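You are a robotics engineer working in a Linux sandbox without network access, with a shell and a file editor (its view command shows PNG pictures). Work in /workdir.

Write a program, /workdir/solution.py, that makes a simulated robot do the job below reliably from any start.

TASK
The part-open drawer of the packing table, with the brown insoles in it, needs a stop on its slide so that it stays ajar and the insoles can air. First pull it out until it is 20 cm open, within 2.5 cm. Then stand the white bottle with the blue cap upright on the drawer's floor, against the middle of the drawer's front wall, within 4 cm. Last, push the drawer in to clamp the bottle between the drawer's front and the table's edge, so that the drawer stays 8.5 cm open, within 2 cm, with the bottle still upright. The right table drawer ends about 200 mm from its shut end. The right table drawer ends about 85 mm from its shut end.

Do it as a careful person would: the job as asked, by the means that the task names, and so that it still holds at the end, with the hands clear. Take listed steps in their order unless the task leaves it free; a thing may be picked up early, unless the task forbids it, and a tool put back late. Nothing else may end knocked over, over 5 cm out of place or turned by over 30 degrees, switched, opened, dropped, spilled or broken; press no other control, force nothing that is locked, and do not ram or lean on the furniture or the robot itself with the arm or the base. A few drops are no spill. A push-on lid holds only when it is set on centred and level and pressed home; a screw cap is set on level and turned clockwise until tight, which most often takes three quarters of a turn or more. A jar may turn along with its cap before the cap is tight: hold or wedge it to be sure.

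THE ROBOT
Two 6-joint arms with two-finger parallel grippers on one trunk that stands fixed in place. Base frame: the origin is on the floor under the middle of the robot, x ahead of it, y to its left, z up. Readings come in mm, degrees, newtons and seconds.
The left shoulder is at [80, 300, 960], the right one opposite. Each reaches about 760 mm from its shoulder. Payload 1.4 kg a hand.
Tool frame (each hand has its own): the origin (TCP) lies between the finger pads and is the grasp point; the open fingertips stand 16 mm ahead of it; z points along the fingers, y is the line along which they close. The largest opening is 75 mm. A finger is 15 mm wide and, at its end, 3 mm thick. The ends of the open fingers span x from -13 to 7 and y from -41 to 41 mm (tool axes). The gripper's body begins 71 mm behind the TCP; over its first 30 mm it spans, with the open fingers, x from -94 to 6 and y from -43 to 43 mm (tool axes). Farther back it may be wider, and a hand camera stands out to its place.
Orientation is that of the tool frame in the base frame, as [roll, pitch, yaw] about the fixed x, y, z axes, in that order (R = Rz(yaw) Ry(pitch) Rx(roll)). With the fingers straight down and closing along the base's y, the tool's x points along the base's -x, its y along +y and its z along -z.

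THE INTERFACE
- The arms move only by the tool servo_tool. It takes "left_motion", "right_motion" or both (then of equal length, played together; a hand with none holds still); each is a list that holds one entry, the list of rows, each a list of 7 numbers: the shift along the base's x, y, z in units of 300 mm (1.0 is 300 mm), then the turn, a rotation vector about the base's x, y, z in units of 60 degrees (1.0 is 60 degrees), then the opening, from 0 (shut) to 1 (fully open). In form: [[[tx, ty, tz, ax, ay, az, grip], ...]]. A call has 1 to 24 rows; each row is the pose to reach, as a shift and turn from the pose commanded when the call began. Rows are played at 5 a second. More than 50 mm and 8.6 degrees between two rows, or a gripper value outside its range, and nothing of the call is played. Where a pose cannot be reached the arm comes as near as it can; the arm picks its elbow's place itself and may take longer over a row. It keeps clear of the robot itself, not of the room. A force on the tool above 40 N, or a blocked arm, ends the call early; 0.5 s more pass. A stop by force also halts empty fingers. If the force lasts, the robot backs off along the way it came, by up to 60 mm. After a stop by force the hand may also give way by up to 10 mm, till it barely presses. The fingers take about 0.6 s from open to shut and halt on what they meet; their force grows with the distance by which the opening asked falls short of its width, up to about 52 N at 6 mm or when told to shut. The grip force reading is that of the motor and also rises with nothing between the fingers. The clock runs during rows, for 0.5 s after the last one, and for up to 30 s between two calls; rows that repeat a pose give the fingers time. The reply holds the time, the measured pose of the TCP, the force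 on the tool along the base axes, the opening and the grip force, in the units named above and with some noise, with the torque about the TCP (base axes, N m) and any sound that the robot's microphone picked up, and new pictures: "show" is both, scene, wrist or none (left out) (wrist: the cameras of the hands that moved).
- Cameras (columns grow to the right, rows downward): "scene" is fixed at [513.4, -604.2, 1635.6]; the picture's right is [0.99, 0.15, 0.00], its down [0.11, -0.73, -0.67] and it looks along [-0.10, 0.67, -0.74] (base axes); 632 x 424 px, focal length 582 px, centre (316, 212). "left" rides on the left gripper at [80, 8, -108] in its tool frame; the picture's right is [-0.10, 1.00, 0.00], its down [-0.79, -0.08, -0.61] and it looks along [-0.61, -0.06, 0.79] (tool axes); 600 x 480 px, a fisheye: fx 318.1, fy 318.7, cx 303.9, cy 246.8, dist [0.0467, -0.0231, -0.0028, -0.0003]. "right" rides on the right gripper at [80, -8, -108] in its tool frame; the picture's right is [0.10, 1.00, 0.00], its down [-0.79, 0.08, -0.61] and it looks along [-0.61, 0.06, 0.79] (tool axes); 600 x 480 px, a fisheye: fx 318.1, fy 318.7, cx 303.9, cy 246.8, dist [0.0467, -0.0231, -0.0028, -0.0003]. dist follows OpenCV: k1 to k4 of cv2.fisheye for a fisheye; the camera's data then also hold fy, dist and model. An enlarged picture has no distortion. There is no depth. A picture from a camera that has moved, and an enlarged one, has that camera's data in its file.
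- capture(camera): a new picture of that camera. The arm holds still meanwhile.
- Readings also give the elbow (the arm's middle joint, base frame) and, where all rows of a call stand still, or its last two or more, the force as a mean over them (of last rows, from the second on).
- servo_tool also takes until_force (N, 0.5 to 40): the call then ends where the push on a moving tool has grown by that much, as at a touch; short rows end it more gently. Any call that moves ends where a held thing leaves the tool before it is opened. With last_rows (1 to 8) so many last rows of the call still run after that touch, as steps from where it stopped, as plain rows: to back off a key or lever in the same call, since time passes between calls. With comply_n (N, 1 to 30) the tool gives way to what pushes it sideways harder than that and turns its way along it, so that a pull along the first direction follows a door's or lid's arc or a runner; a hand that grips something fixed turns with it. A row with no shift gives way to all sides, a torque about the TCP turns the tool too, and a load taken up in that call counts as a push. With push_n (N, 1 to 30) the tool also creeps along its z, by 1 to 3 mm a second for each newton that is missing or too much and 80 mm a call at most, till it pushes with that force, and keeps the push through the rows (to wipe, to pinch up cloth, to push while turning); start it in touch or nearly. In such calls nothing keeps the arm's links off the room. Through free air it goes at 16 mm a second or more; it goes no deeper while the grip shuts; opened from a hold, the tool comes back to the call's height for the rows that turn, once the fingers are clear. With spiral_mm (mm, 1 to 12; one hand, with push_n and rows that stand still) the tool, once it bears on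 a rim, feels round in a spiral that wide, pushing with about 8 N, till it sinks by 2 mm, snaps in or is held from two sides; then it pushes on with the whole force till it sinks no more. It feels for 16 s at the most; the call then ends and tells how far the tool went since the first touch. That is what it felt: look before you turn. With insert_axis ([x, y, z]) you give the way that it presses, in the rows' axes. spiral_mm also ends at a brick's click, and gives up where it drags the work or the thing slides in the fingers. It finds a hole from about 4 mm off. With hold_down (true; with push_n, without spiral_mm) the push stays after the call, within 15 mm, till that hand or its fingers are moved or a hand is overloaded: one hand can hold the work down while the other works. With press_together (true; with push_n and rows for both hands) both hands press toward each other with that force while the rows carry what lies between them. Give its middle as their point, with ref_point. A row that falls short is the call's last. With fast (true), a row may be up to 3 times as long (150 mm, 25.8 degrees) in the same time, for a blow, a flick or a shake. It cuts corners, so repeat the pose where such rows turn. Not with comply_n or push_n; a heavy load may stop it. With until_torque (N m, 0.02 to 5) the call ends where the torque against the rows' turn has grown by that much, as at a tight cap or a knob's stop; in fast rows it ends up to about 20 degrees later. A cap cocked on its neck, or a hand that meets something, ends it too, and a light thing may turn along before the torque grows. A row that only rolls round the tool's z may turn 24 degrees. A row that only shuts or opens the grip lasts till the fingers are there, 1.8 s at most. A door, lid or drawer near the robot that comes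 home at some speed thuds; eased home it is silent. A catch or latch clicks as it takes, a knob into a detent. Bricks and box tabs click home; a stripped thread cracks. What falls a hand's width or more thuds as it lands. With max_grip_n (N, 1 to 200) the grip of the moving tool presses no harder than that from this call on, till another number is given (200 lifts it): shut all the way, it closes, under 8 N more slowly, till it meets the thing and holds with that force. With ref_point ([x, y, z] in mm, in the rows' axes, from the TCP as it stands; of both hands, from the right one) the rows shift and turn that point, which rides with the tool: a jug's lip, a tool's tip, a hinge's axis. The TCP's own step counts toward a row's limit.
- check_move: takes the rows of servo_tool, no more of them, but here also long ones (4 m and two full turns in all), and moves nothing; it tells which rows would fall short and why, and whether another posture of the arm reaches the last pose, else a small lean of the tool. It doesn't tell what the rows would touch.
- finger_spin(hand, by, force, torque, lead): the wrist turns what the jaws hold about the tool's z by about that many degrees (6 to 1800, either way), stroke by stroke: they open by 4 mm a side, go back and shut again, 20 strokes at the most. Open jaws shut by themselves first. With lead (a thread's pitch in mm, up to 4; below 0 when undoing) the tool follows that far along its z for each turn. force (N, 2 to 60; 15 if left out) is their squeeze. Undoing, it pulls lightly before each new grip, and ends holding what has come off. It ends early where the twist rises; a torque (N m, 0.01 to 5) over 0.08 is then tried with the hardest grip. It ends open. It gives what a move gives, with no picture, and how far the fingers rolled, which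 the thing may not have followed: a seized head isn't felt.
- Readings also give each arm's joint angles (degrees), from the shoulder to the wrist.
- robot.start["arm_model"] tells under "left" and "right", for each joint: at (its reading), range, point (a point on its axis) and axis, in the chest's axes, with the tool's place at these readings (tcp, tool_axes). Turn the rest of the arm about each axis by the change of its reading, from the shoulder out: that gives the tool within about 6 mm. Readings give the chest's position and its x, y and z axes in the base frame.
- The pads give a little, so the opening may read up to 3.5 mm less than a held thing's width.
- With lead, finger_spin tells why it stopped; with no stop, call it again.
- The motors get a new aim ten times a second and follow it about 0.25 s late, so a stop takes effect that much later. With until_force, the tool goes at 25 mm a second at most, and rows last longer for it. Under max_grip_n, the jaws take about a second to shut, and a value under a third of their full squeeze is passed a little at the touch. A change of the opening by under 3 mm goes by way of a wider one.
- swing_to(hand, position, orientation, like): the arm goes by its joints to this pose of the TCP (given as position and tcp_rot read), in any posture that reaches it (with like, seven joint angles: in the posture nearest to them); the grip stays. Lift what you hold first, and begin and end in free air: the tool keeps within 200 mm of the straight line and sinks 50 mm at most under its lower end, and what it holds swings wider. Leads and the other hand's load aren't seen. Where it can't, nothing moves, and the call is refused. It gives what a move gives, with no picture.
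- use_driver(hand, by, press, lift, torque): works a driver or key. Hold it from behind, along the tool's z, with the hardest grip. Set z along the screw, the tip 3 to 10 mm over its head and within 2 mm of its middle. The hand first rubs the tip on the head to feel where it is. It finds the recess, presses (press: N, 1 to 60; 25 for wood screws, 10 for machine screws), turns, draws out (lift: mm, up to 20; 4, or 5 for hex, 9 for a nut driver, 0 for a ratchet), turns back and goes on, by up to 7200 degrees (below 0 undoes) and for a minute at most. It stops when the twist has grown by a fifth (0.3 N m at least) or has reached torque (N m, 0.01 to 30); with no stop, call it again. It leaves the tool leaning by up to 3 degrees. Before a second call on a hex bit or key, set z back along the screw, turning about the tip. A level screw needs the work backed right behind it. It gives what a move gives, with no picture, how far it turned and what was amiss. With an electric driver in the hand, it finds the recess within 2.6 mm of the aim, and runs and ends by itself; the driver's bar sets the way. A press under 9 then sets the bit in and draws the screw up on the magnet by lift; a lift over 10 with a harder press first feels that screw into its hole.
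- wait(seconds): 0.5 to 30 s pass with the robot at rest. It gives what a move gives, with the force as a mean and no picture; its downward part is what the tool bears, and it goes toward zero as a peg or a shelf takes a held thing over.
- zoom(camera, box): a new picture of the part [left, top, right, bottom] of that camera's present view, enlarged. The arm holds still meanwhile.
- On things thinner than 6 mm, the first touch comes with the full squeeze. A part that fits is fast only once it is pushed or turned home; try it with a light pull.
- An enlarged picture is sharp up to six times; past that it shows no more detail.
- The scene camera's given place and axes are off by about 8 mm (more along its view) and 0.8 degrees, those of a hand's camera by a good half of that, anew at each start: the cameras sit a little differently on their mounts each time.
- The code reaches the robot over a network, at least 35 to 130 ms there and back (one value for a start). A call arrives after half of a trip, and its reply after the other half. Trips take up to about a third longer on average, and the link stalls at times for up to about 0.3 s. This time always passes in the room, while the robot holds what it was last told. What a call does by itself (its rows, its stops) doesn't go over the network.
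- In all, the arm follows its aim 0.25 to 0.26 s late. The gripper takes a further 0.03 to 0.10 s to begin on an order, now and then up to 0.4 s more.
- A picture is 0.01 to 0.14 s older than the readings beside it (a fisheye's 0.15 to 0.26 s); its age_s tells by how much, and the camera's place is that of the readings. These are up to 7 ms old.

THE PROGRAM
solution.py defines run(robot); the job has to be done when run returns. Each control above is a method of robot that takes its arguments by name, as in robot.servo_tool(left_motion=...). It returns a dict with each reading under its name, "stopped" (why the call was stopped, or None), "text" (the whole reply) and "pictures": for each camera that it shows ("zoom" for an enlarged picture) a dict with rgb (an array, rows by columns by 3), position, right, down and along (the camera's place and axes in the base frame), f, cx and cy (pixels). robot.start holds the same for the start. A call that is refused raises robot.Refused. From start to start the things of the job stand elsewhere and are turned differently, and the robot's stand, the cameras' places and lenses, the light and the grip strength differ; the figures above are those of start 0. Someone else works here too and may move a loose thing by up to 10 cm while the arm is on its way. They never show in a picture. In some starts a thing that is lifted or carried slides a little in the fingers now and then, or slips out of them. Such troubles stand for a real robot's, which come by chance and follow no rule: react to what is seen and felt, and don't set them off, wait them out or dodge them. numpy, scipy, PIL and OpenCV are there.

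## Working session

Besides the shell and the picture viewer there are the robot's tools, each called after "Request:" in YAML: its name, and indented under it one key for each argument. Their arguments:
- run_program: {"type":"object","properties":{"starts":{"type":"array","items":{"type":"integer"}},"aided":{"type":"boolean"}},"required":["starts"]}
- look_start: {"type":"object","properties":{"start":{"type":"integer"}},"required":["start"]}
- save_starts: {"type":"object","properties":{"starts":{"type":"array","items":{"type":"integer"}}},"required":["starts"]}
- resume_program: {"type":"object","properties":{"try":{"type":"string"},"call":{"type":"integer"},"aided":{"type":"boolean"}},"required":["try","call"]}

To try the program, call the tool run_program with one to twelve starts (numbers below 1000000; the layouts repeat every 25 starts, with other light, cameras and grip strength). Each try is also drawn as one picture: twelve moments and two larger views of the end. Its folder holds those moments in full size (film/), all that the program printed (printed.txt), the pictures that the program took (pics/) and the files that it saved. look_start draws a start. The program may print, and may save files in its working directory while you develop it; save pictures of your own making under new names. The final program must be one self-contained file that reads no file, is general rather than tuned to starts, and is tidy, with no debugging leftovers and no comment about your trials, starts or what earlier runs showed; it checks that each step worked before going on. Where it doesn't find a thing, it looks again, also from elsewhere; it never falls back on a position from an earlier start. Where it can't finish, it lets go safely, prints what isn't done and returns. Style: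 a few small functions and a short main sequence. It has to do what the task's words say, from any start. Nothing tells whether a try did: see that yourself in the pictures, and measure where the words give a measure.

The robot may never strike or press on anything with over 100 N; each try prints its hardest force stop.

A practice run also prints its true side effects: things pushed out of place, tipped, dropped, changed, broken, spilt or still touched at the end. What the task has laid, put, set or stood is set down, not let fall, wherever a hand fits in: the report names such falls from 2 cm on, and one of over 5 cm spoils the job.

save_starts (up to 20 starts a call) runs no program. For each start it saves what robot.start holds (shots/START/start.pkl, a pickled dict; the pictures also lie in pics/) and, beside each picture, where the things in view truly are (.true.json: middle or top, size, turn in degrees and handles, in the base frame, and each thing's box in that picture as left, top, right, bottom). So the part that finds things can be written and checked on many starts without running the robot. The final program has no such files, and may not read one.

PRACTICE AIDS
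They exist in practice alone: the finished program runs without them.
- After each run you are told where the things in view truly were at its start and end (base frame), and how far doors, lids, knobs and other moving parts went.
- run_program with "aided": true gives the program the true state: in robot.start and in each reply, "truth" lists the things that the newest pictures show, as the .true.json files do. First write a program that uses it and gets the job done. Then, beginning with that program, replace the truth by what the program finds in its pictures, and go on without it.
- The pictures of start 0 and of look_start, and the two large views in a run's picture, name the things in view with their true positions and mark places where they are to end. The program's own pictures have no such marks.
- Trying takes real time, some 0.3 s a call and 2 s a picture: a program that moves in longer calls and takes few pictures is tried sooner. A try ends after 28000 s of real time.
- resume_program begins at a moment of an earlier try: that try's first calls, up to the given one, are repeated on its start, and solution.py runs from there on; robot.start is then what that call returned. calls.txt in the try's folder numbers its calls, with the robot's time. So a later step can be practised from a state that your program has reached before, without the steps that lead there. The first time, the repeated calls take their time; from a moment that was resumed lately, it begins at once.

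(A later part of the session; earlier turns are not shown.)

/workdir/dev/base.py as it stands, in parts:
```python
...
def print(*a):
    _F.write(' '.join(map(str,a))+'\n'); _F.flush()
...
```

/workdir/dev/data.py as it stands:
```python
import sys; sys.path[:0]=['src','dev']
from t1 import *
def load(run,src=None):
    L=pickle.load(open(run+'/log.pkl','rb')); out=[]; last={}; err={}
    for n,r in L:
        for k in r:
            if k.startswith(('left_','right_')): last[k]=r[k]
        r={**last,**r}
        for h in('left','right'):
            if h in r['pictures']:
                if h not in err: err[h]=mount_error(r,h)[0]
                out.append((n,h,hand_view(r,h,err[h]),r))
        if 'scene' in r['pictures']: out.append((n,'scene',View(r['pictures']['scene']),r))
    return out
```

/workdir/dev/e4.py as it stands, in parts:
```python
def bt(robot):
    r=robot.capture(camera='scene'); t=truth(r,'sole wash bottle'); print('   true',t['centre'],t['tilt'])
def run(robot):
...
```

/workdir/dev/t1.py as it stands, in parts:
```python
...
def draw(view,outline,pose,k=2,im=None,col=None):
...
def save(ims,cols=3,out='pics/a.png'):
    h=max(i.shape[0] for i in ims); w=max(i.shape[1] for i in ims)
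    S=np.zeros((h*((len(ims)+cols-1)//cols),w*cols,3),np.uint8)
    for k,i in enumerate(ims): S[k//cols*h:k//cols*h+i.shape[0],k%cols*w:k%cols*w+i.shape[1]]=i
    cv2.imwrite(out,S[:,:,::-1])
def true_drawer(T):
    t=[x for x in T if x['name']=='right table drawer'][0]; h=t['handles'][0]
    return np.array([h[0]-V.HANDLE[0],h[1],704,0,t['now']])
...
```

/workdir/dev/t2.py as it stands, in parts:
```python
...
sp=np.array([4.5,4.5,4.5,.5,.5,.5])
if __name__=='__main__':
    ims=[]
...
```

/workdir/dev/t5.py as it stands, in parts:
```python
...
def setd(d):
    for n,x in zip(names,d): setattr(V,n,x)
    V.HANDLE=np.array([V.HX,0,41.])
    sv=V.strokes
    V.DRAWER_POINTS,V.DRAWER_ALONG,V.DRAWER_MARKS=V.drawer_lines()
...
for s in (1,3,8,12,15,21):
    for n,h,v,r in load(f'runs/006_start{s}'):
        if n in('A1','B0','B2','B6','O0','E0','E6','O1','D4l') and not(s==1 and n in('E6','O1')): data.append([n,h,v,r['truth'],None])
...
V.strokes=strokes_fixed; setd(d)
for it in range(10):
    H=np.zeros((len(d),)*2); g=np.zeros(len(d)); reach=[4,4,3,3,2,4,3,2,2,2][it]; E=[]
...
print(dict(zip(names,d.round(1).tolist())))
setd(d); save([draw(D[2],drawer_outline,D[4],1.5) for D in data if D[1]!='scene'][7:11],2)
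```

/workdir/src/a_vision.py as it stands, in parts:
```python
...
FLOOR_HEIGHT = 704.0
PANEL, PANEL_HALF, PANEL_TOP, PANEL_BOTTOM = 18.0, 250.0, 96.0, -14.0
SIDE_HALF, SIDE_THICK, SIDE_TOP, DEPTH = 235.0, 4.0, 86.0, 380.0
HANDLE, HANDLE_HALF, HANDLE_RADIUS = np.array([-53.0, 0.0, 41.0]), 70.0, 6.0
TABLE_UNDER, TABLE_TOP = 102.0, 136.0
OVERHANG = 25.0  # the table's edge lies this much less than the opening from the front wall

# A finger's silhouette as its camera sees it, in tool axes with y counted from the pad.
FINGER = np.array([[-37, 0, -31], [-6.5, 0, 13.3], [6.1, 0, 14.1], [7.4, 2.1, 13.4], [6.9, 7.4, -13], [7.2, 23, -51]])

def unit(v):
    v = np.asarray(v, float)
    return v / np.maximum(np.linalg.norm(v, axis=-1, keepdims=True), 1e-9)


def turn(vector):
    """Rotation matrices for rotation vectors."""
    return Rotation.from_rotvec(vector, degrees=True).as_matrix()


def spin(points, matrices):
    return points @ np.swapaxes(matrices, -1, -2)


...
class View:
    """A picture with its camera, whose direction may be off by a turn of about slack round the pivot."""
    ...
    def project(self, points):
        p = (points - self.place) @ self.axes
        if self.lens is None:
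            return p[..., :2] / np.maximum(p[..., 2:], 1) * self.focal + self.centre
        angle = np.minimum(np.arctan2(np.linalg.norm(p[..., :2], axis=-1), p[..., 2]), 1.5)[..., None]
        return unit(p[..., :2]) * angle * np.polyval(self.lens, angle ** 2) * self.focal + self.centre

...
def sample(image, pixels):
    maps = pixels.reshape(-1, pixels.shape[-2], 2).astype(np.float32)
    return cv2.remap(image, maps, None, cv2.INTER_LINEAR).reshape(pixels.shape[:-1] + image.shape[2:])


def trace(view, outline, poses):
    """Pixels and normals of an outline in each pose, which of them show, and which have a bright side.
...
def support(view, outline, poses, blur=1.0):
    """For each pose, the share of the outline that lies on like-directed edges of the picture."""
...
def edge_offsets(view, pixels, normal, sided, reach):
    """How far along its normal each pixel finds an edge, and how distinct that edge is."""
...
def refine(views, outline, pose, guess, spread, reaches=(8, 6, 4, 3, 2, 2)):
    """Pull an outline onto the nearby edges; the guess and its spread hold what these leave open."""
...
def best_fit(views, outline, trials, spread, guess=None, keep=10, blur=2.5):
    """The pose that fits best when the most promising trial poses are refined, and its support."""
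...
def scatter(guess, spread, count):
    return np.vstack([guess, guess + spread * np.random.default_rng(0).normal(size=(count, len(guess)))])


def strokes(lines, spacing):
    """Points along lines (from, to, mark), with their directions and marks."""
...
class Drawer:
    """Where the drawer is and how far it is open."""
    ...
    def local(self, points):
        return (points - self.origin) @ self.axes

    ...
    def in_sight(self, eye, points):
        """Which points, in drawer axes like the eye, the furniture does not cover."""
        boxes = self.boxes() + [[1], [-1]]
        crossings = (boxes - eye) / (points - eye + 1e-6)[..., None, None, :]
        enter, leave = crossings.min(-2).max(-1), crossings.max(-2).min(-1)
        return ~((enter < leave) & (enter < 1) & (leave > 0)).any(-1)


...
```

View /workdir/pics/a.png

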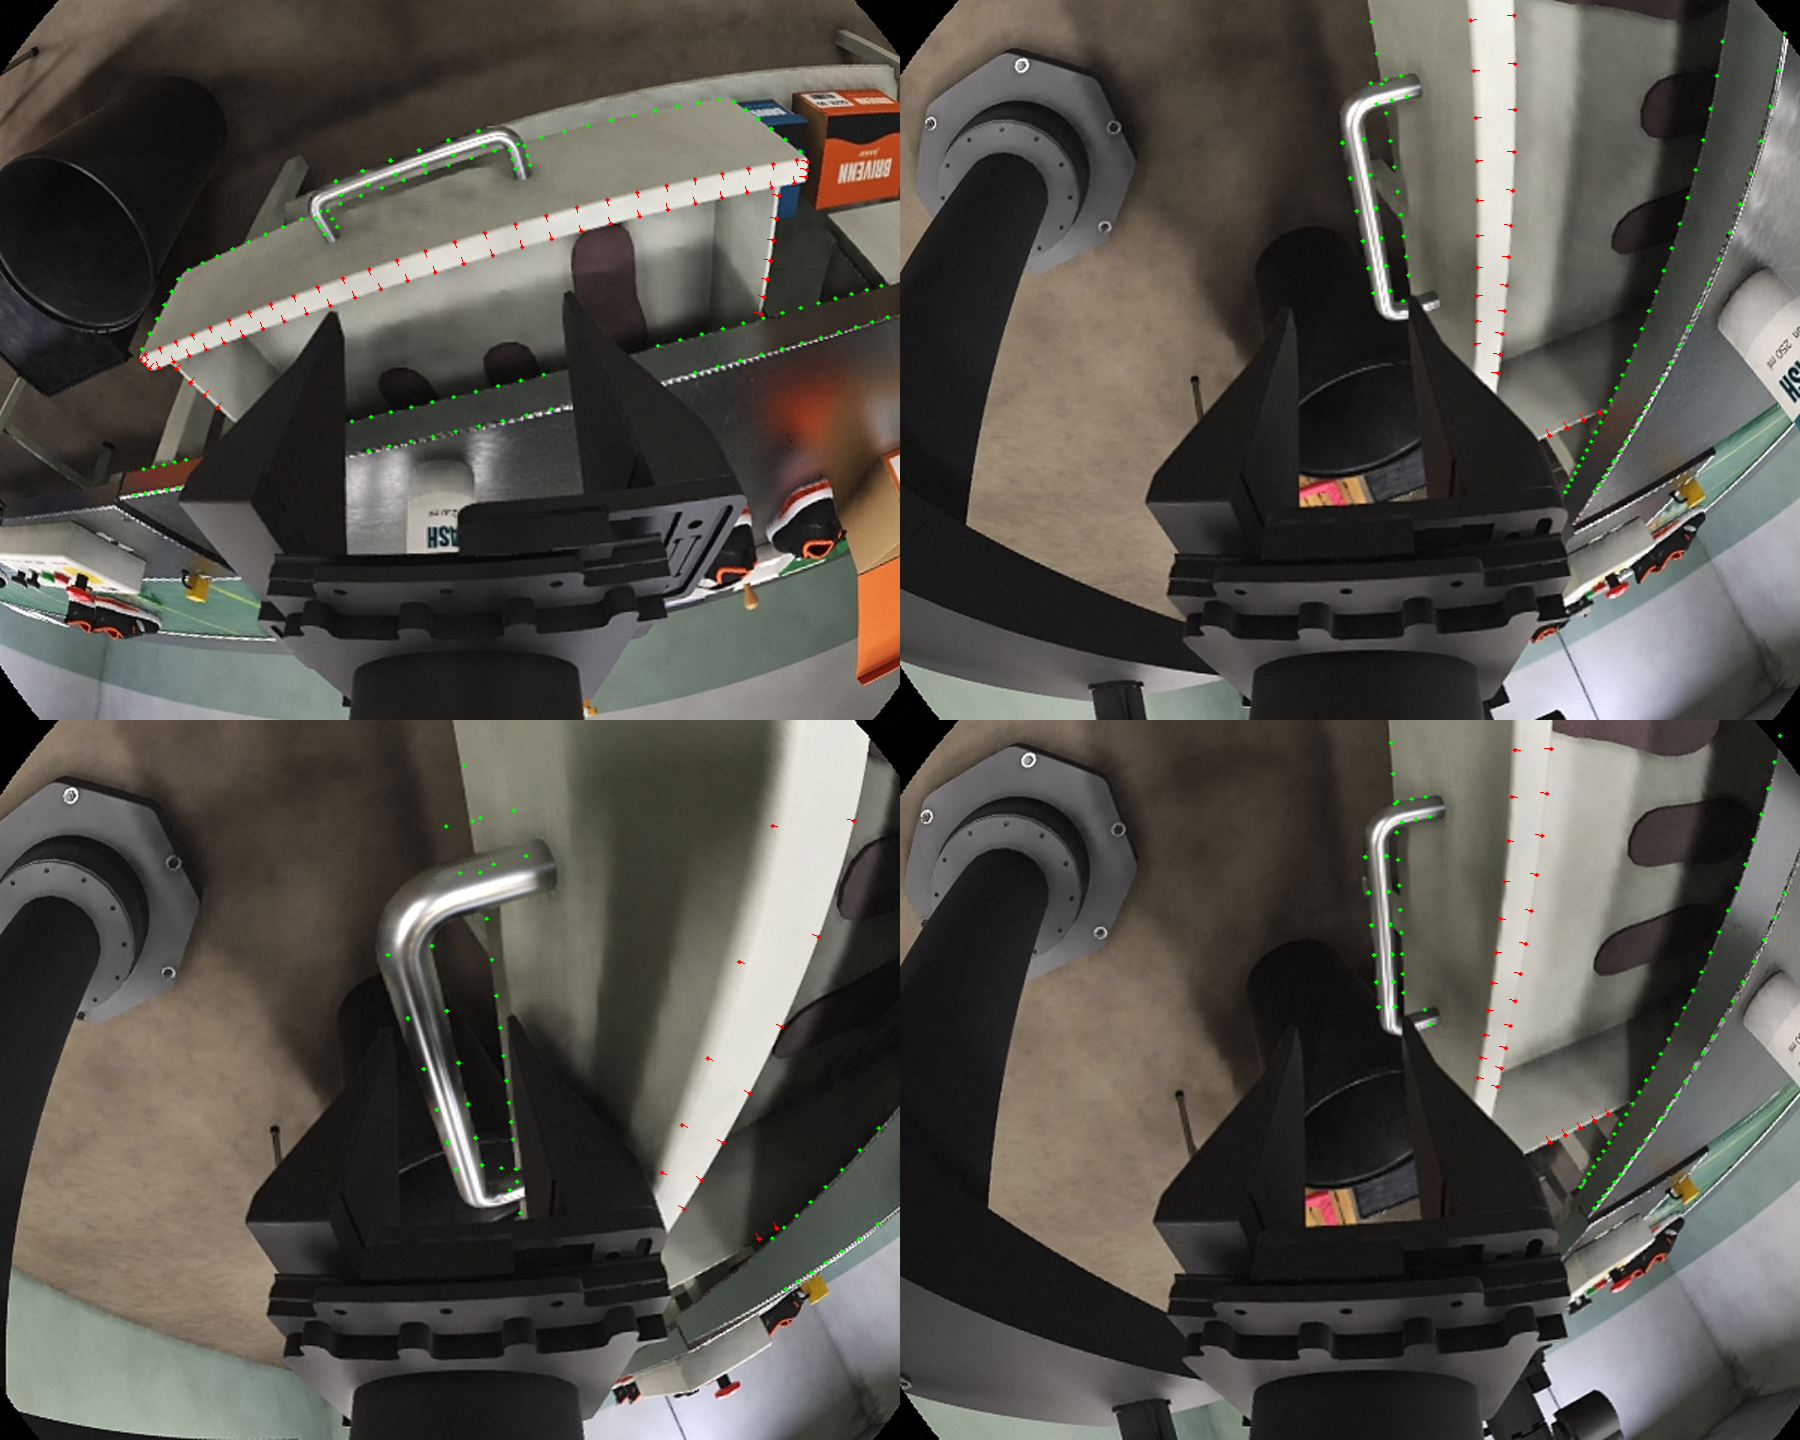

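```bash
cd /workdir; cat > dev/t6.py <<'E'
src=open('dev/t5.py').read()
pre,post=src.split("for it in range(10):")
exec(pre)
_o=V.drawer_outline
def drawer_outline(view,poses):
    a,b,c,e=_o(view,poses); return a,b,c&(V.DRAWER_MARKS!='rod'),e
d=np.array([17.1,249.6,97.7,-10.7,232.3,92.4,-53,70.5,6,103.2,24.5,136])
exec("for it in range(10):"+post.split("setd(d); save")[0])
setd(d)
# rectify: paint planes through the handle for many views
ims=[]
for D in data:
    n,h,v,T,p=D
    if n not in('A1','B0','B6','O0','E6','B2'): continue
    ys,us=np.meshgrid(np.arange(-100,100,.7),np.arange(-85,0,.7))
    loc=np.stack([us,ys,41+0*us],-1)
    P=v.pivot+spin(p[:3]+loc-v.pivot,turn(-p[5:]))
    im=sample(v.rgb,v.project(P)); 
    for u in(-53,): im[int((u+85)/.7),::4]=(255,0,0)
    for y in(-70,70): im[::4,int((y+100)/.7)]=(255,0,0)
    cv2.putText(im,n+' %.2f'%support(v,drawer_outline,p)[0],(2,12),0,.4,(255,255,0)); ims.append(im)
save(ims[:36],6)
E
python dev/t6.py | tail -3
```

```text
8 [ 17.1 249.6  97.8 -11.3 232.3  92.7 -53.   70.5   6.  103.5  24.7 136. ] [-1.8 -0.5  0.8  0.   0. ] 0.612
9 [ 17.1 249.6  97.8 -11.2 232.3  92.7 -53.   70.5   6.  103.5  24.7 136. ] [-1.8 -0.5  0.7  0.   0. ] 0.612
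{'PANEL': 17.1, 'PANEL_HALF': 249.6, 'PANEL_TOP': 97.8, 'PANEL_BOTTOM': -11.2, 'SIDE_HALF': 232.3, 'SIDE_TOP': 92.7, 'HX': -53.0, 'HANDLE_HALF': 70.5, 'HANDLE_RADIUS': 6.0, 'TABLE_UNDER': 103.5, 'OVERHANG': 24.7, 'TABLE_TOP': 136.0}
```

View /workdir/pics/a.png

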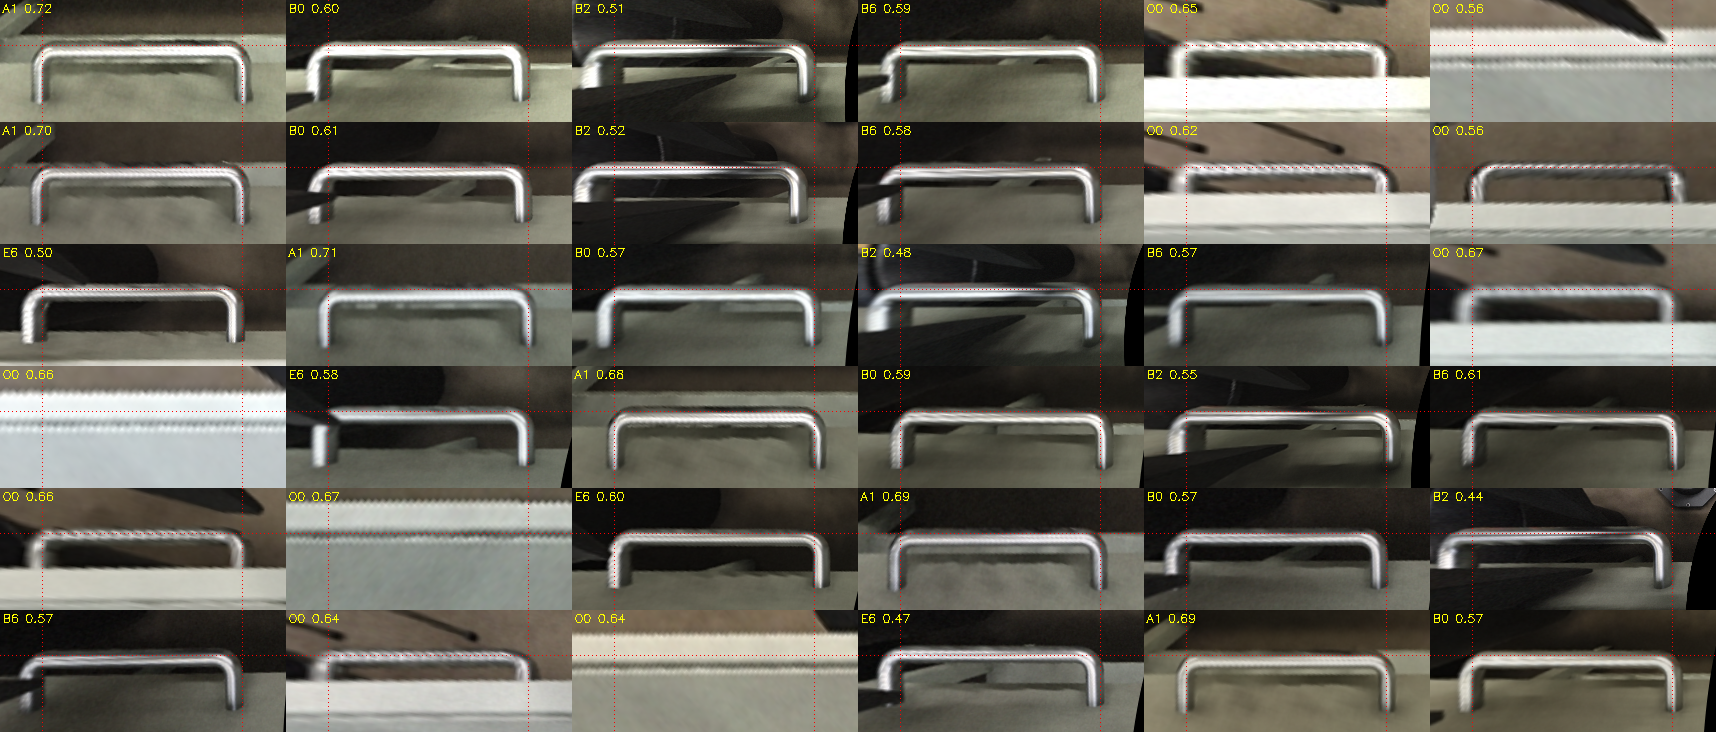

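```bash
cd /workdir; python - <<'E'
s=open('src/a_vision.py').read()
s=s.replace("18.0, 250.0, 96.0, -14.0","17.0, 250.0, 98.0, -11.0").replace("235.0, 4.0, 86.0, 380.0","232.5, 3.0, 93.0, 360.0").replace("np.array([-53.0, 0.0, 41.0]), 70.0, 6.0","np.array([-51.0, 0.0, 40.0]), 71.5, 5.5").replace("102.0, 136.0","103.5, 136.0").replace("OVERHANG = 25.0","OVERHANG = 24.5")
s=s.replace('''
# A finger's silhouette''','''
# The bottle: heights over its foot with their radii, and the heights of the middles of band and cap.
BODY = np.array([[4, 28], [106, 28], [115, 25.5], [138, 14.5]])
CAP = np.array([[145, 16], [161, 16]])
RADIUS, BAND_HEIGHT, CAP_HEIGHT = 28.0, 92.5, 153.0

# A finger's silhouette''',1)
s+='''

def bottle_lines():
    """Rows of height, radius, taper and bearing: first along the two flanks, then round the rims."""
    sides = [(a, b, (b[1] - a[1]) / (b[0] - a[0])) for part in (BODY, CAP, CAP) for a, b in zip(part, part[1:])]
    points, _, tapers = strokes(sides, 5)
    flanks = [(*point, taper, side) for point, taper in zip(points, tapers) for side in (-1, 1)]
    rims = [(*BODY[0] - [3, 1], 80), (BAND_HEIGHT - 4.5, RADIUS, 60), (BAND_HEIGHT + 4.5, RADIUS, 60), (*CAP[1], 170)]
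    rims = [(height, radius, 0, bearing) for height, radius, half in rims for bearing in np.arange(-half, half + 1, 20)]
    return np.array(flanks + rims), np.arange(len(flanks + rims)) < len(flanks)


BOTTLE_LINES, BOTTLE_FLANKS = bottle_lines()


def bottle_outline(view, poses, drawer=None):
    """Poses: the middle of the cap and the direction of the axis, from the foot to the cap."""
    height, radius, taper, bearing = BOTTLE_LINES.T[..., None]
    axis = unit(poses[:, None, 3:])
    foot = poses[:, None, :3] - CAP_HEIGHT * axis
    eye_height = ((view.place - foot) * axis).sum(-1, keepdims=True)
    facing = view.place - foot - eye_height * axis
    grazing = (radius - taper * (height - eye_height)) / np.linalg.norm(facing, axis=-1, keepdims=True)
    flank = BOTTLE_FLANKS[:, None]
    angle = np.where(flank, bearing * np.arccos(np.clip(grazing, -1, 1)), np.radians(bearing))
    outward = unit(facing) * np.cos(angle) + np.cross(axis, unit(facing)) * np.sin(angle)
    points = foot + height * axis + radius * outward
    shown = np.where(flank, np.abs(grazing) < 1, (np.cos(angle) > grazing) | (height == CAP[1, 0]) & (eye_height > height))[..., 0]
    if drawer:
        shown &= drawer.in_sight(drawer.local(view.place), drawer.local(points))
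    return points, np.where(flank, axis + taper * outward, np.cross(axis, outward)), shown, np.zeros(len(height), bool)
'''
open('src/a_vision.py','w').write(s)
E
cat > dev/t7.py <<'E'
from data import *
def true_bottle(T):
    b=[t for t in T if t['name']=='sole wash bottle'][0]; l=[t for t in T if t['name']=='lid']
    if not l: return None
    return np.r_[l[0]['centre'],unit(np.subtract(l[0]['centre'],b['centre']))]
if __name__=='__main__':
  ims=[]
  for s in (1,3,8,12,15,21):
    for n,h,v,r in load(f'runs/006_start{s}'):
        if n not in('C0','C1','C2') or h=='scene': continue
        G=true_bottle(r['truth']); sp=np.array([10,10,10,.07,.07,.07])
        t=time.time(); p,sc=best_fit([v],bottle_outline,scatter(G,sp,3000),sp,G,blur=4)
        print(s,n,(p-G)[:3],(100*unit(p[3:])),round(sc,2),round(time.time()-t,1))
        if s==3 or (s==8): ims.append(draw(v,bottle_outline,p,3)[:900,600:1200])
  save(ims,3)
E
python dev/t7.py
```

```text
1 C0 [ -4.4   1.8 -20.1] [-0.8  3.9 99.9] 0.67 0.2
1 C1 [  1.2  -4.6 -16.1] [-0.6  4.4 99.9] 0.64 0.2
1 C2 [  4.8  -8.  -13.2] [ 0.   4.9 99.9] 0.55 0.2
3 C0 [-3.4 -1.9 -9.6] [-4.9  5.2 99.7] 0.67 0.2
3 C1 [-2.3 -0.6 -6.9] [-4.6  4.7 99.8] 0.63 0.2
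3 C2 [-0.2  0.6 -6. ] [-3.3  5.3 99.8] 0.56 0.2
8 C0 [-6.7  1.8  9.8] [-5.4 -2.8 99.8] 0.64 0.2
8 C1 [-6.8  4.7  6.5] [-4.5 -2.9 99.9] 0.61 0.2
8 C2 [-6.5  6.6  5.2] [-4.6 -3.8 99.8] 0.56 0.2
12 C0 [-9.6  0.9  4.9] [-2.5 -3.9 99.9] 0.65 0.2
12 C1 [-7.5 -0.7  3.8] [-2.3 -4.  99.9] 0.6 0.2
12 C2 [-6.8 -1.7  2.2] [-3.6 -4.  99.9] 0.59 0.2
15 C0 [ -5.   -1.5 -12. ] [ -2.6   0.6 100. ] 0.69 0.2
15 C1 [ -1.7  -3.5 -10.9] [ -2.4   1.1 100. ] 0.66 0.2
15 C2 [-1.8 -5.3 -9.3] [-5.8  0.3 99.8] 0.63 0.2
21 C0 [  0.1   1.4 -22.1] [ 3.8 -3.3 99.9] 0.58 0.2
21 C1 [  5.2  -2.9 -19.1] [ 5.6 -2.9 99.8] 0.56 0.2
21 C2 [  8.6  -4.1 -15.2] [ 6.8 -2.6 99.7] 0.53 0.2
```

View /workdir/pics/a.png

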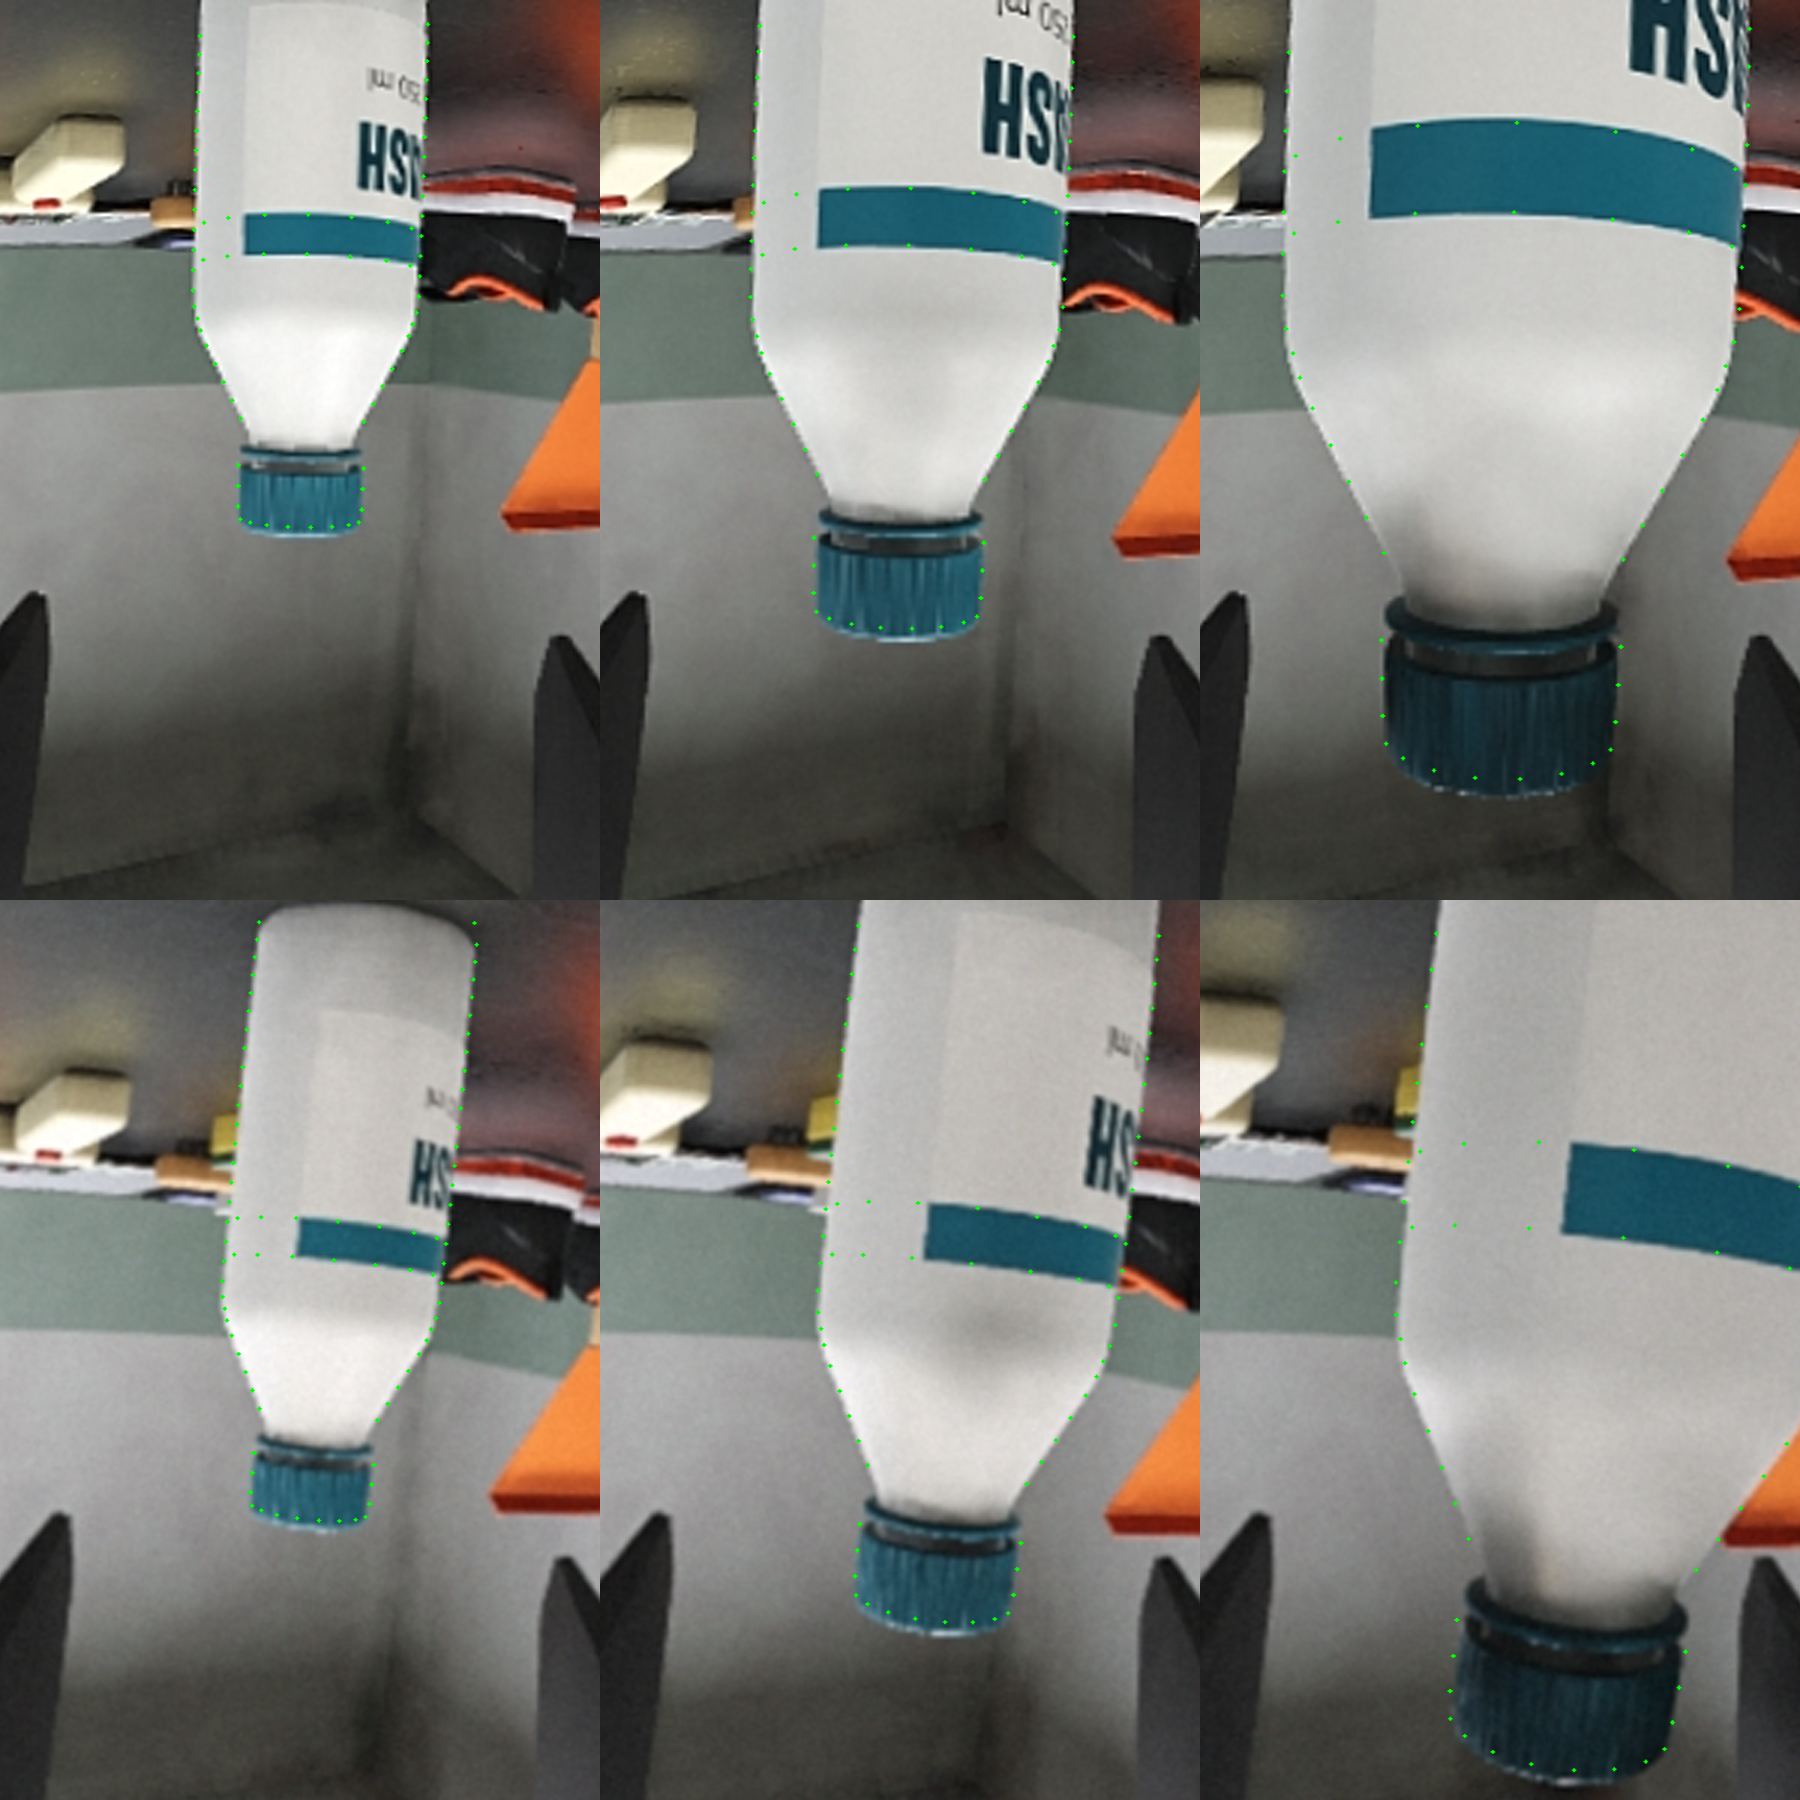

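```bash
cd /workdir; cat > dev/t8.py <<'E'
from t7 import *
d=np.array([4,103.5,112.5,25.5,135.5,14.5,90,4.5,1,27,16,139.5,16])
def setd(d):
    B=np.array([[d[0],28],[d[1],28],[d[2],d[3]],[d[4],d[5]]]); C=np.array([[145,d[10]],[161,d[10]]])
    fl=[]
    for (a,b),n in zip([(B[0],B[1]),(B[1],B[2]),(B[2],B[3]),(C[0],C[1])],(20,3,5,6)):
        fl+=[(*(a+(b-a)*(i+.5)/n),(b[1]-a[1])/(b[0]-a[0]),s) for i in range(n) for s in(-1,1)]
    rims=[(d[8],d[9],80),(d[6]-d[7],28,60),(d[6]+d[7],28,60),(161,d[10],170),(d[11],d[12],60)]
    rims=[(h,r,0,b) for h,r,half in rims for b in np.arange(-half,half+1,20)]
    V.BOTTLE_LINES=np.array(fl+rims); V.BOTTLE_FLANKS=np.arange(len(fl+rims))<len(fl)
setd(d); data=[]
for s in (1,3,8,12,15,21):
    for n,h,v,r in load(f'runs/006_start{s}'):
        if h!='scene' and(n in('C0','C1','C2') or (n in('E0','E6','D4l') and s!=1)):
            G=true_bottle(r['truth']); sp=np.array([10,10,10,.07,.07,.07]); dr=Drawer(true_drawer(r['truth']))
            data.append([n,v,G,None,dr])
for it in range(8):
    H=np.zeros((len(d),)*2); g=np.zeros(len(d)); reach=[4,4,3,2][it%4]; E=[]
    for D in data:
        n,v,G,p,dr=D; setd(d); o=lambda v,p:bottle_outline(v,p,dr)
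        if it in(0,4): p=best_fit([v],o,scatter(G,sp,2000),sp,G,blur=3)[0]
        p=D[3]=refine([v],o,p,G,sp,(3,2)); E.append(support(v,o,p)[0])
        px,nn,sh,sd=trace(v,o,np.vstack([p,p+.01*np.diag(sp)])); off,m=edge_offsets(v,px[0],nn[0],sd,reach)
        Jp=100*((px[1:]-px[0])*nn[0]).sum(-1).T; Jv=[]
        for e in np.eye(len(d)):
            setd(d+.01*e); Jv.append(((trace(v,o,p)[0][0]-px[0])*nn[0]).sum(-1)*100)
        J=np.c_[Jp,np.array(Jv).T]; w=.3*m*sh[0]/(1+(off/(reach/2))**2)
        A=(J.T*w)@J; b=(J.T*w)@off; A[:6,:6]+=np.eye(6); b[:6]+=(G-p)/sp
        S=np.linalg.solve(A[:6,:6],np.c_[A[:6,6:],b[:6]]); H+=A[6:,6:]-A[6:,:6]@S[:,:-1]; g+=b[6:]-A[6:,:6]@S[:,-1]
    pr=np.ones(len(d))*.5; pr[[0,9,12,4]]=1e4
    d=d+np.linalg.solve(H+np.diag(pr),g); print(it,d,np.mean(E).round(3))
setd(d)
ims=[]
for D in data[3:15]:
    n,v,G,p,dr=D; im=draw(v,lambda v,p:bottle_outline(v,p,dr),p,2.5); c=(v.project(p[:3]-70*unit(p[3:]))*2.5).astype(int); x0=np.clip(c[0]-225,0,1050); y0=np.clip(c[1]-250,0,700)
    ims.append(im[y0:y0+500,x0:x0+450])
save(ims,4)
E
python dev/t8.py
```

```text
0 [  4.  104.2 111.7  26.6 135.5  14.6  88.9   4.7   1.4  27.   15.9 139.8  16. ] 0.61
1 [  4.  104.9 111.2  26.9 135.5  14.7  88.6   4.7   2.2  27.   15.8 140.   16. ] 0.621
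2 [  4.  105.4 111.1  26.9 135.5  14.7  88.6   4.7   2.6  27.   15.8 140.   16. ] 0.622
3 [  4.  105.5 111.2  26.9 135.5  14.7  88.7   4.7   2.8  27.   15.8 140.   16. ] 0.621
4 [  4.  105.7 111.2  26.9 135.5  14.7  88.6   4.7   3.1  27.   15.8 140.   16. ] 0.624
5 [  4.  105.8 111.2  26.9 135.5  14.7  88.6   4.7   3.3  27.   15.9 140.   16. ] 0.62
6 [  4.  105.8 111.2  26.9 135.5  14.7  88.6   4.7   3.5  27.   15.8 140.   16. ] 0.621
7 [  4.  105.8 111.3  26.8 135.5  14.7  88.7   4.7   3.6  27.   15.8 140.   16. ] 0.621
```

View /workdir/pics/a.png

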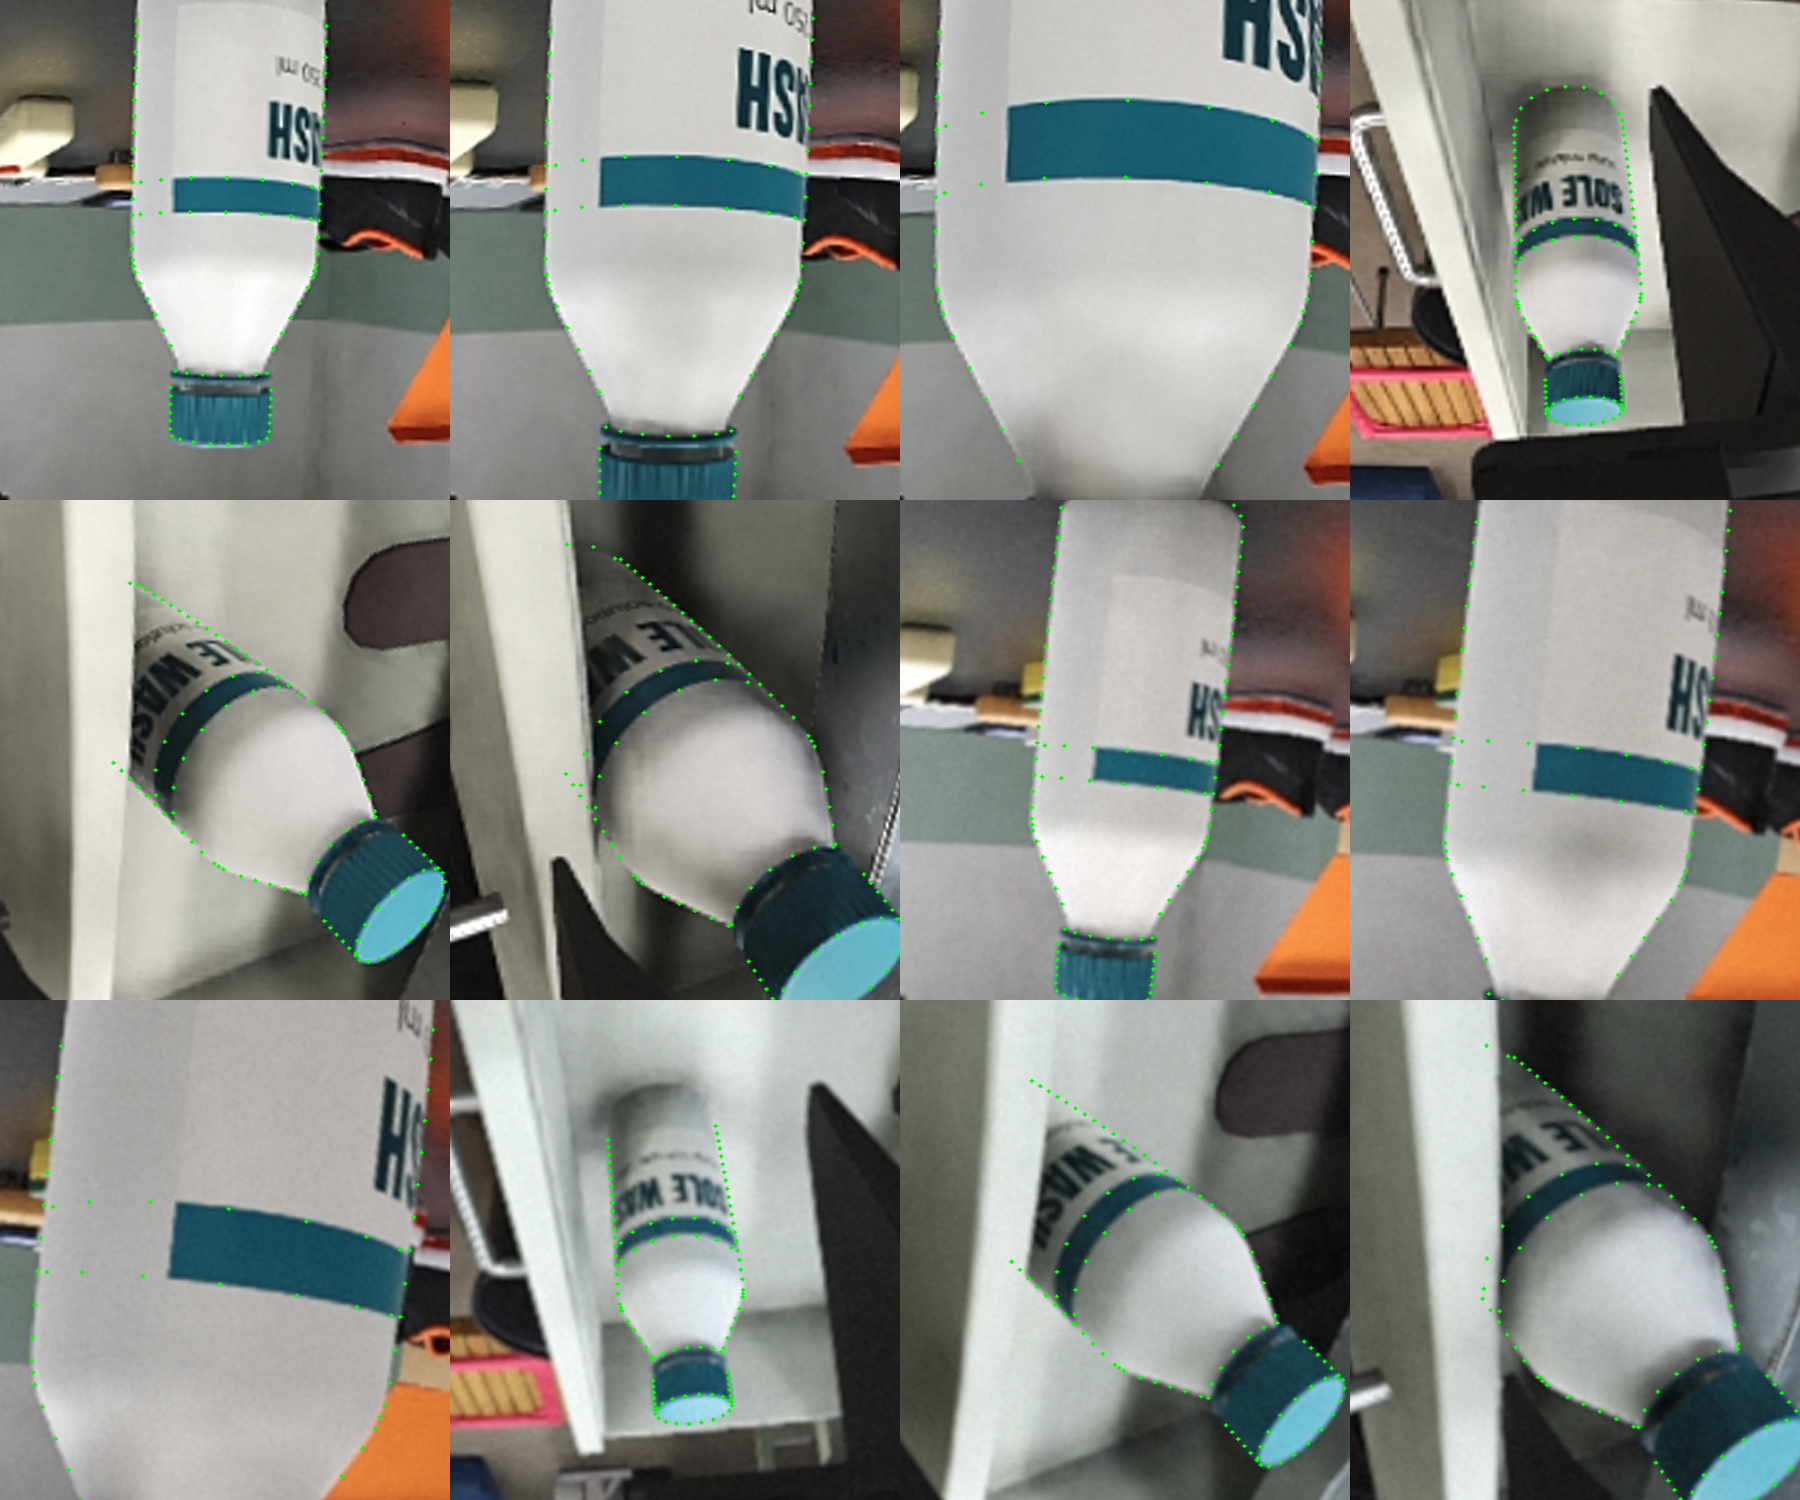

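```bash
cd /workdir; python - <<'E'
s=open('src/a_vision.py').read()
s=s.replace("[115, 25.5], [138, 14.5]]","[111, 27], [136, 14.5]]").replace("28.0, 92.5, 153.0","28.0, 88.7, 153.0")
s=s.replace("""    rims = [(*BODY[0] - [3, 1], 80), (BAND_HEIGHT - 4.5, RADIUS, 60), (BAND_HEIGHT + 4.5, RADIUS, 60), (*CAP[1], 170)]
""","""    rims = [(3, 27, 80), (BAND_HEIGHT - 4.7, RADIUS, 60), (BAND_HEIGHT + 4.7, RADIUS, 60), (140, 16, 60), (*CAP[1], 170)]
""")
open('src/a_vision.py','w').write(s)
E
cat > dev/t9.py <<'E'
from t7 import *
ims=[]
def teal(v):
    r,g,b=np.moveaxis(v.image,-1,0)
    return (g-r>.22)&(b-g>-.08)&(b-g<.55*(g-r))
out=[]
for s in range(25):
    st=pickle.load(open(f'shots/{s}/start.pkl','rb')); T=json.load(open(f'shots/{s}/pics/000_scene.true.json'))['things']
    v=View(st['pictures']['scene']); G=true_bottle(T)
    if G is None: print(s,'no lid'); continue
    sp=np.array([15,15,8,.02,.02,.02]); p,sc=best_fit([v],bottle_outline,scatter(G,sp,1500),sp,G)
    c=sample(v.image,v.project(np.array([[p[:3]+[0,0,8],p[:3]+[0,-15,0],p[:3]+[0,-20,-35]]])))[0]
    m=teal(v); n,lab,stt,cen=cv2.connectedComponentsWithStats(m.astype(np.uint8))
    print(s,(p-G)[:3],round(sc,2),[(round(float(g-r),2),round(float(b-g),2)) for r,g,b in c],(stt[1:,4]>=12).sum(),np.median(v.image[...,1]-v.image[...,0]).round(2))
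    im=v.rgb.copy(); im[m]=(255,0,255); 
    if s%4==0: ims.append(im)
for s in(1,8,12):
    for n,h,v,r in load(f'runs/006_start{s}'):
        if n in('C1','D4l') : im=v.rgb.copy(); im[teal(v)]=(255,0,255); ims.append(im)
save([cv2.resize(i,None,fx=.7,fy=.7) for i in ims[:16]],4)
E
python dev/t9.py
```

```text
0 [-4.7  9.   9.8] 0.78 [(0.81, 0.1), (0.68, 0.1), (-0.0, -0.03)] 2 -0.01
1 [-17.2  14.5  -4. ] 0.5 [(0.38, 0.07), (0.4, 0.07), (0.01, 0.01)] 10 -0.0
2 [-6.9 -7.8 -4.6] 0.66 [(0.76, 0.09), (0.67, 0.12), (0.01, -0.02)] 2 0.01
3 [  4.2 -11.8   4.1] 0.74 [(0.87, 0.09), (0.75, 0.12), (0.0, -0.02)] 6 -0.0
4 [17.4 -2.9 -0.7] 0.69 [(0.8, 0.09), (0.75, 0.09), (0.01, -0.03)] 2 0.01
5 [ 0.7 -3.8 -1.6] 0.72 [(0.83, 0.06), (0.71, 0.1), (-0.01, -0.04)] 2 -0.01
6 [ 4.2 -2.3  3.7] 0.74 [(0.62, 0.02), (0.63, 0.02), (0.24, -0.04)] 2 -0.03
7 [-2.3  3.7  3.4] 0.65 [(0.78, 0.09), (0.76, 0.09), (0.02, 0.0)] 3 0.01
8 [-6.9 -2.6  3. ] 0.71 [(0.56, 0.11), (0.56, 0.11), (0.07, 0.04)] 6 0.02
9 [8.9 8.7 9.5] 0.72 [(0.69, 0.07), (0.69, 0.07), (0.51, 0.12)] 2 0.01
10 [-11.   -6.4  -0.5] 0.65 [(0.48, 0.05), (0.7, 0.09), (0.02, -0.04)] 5 -0.01
11 [-7.9 -1.3  9.2] 0.67 [(0.48, 0.07), (0.49, 0.06), (0.37, 0.08)] 2 -0.02
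12 [-2.6 -1.2 -4.2] 0.69 [(0.69, 0.09), (0.73, 0.13), (0.02, -0.01)] 2 0.02
13 [12.2  7.3 -2.8] 0.61 [(0.35, 0.06), (0.36, 0.06), (0.03, 0.01)] 3 -0.0
14 [2.8 6.7 9.5] 0.7 [(0.76, 0.05), (0.76, 0.07), (-0.03, -0.06)] 2 -0.04
15 [10.1 -5.4  6.7] 0.66 [(0.51, 0.02), (0.47, 0.02), (0.05, -0.01)] 2 -0.03
16 [-15.6  -5.8   1.6] 0.64 [(0.53, 0.05), (0.52, 0.04), (0.12, -0.03)] 5 -0.03
17 [ 2.7 -5.   0.1] 0.7 [(0.6, 0.1), (0.61, 0.1), (0.21, 0.08)] 7 0.01
18 [-7.7  7.2  7.8] 0.69 [(0.84, 0.12), (0.7, 0.15), (0.01, -0.0)] 4 0.03
19 [-10.6   7.   11.5] 0.78 [(0.81, 0.04), (0.68, 0.04), (-0.02, -0.06)] 2 -0.03
20 [ -6.5 -14.8   9.8] 0.58 [(0.63, 0.11), (0.63, 0.1), (0.48, 0.14)] 3 -0.0
21 [-7.9 -1.7  0.9] 0.7 [(0.46, 0.04), (0.32, 0.03), (-0.0, -0.03)] 1 -0.02
22 [-2.1  9.1  9.3] 0.73 [(0.78, 0.06), (0.72, 0.09), (-0.01, -0.04)] 2 -0.03
23 [-10.1  -6.6   4.6] 0.78 [(0.88, 0.08), (0.71, 0.1), (0.03, -0.04)] 5 0.03
24 [17.7 -7.9 -3.4] 0.69 [(0.84, 0.14), (0.82, 0.18), (0.09, 0.03)] 13 0.1
```

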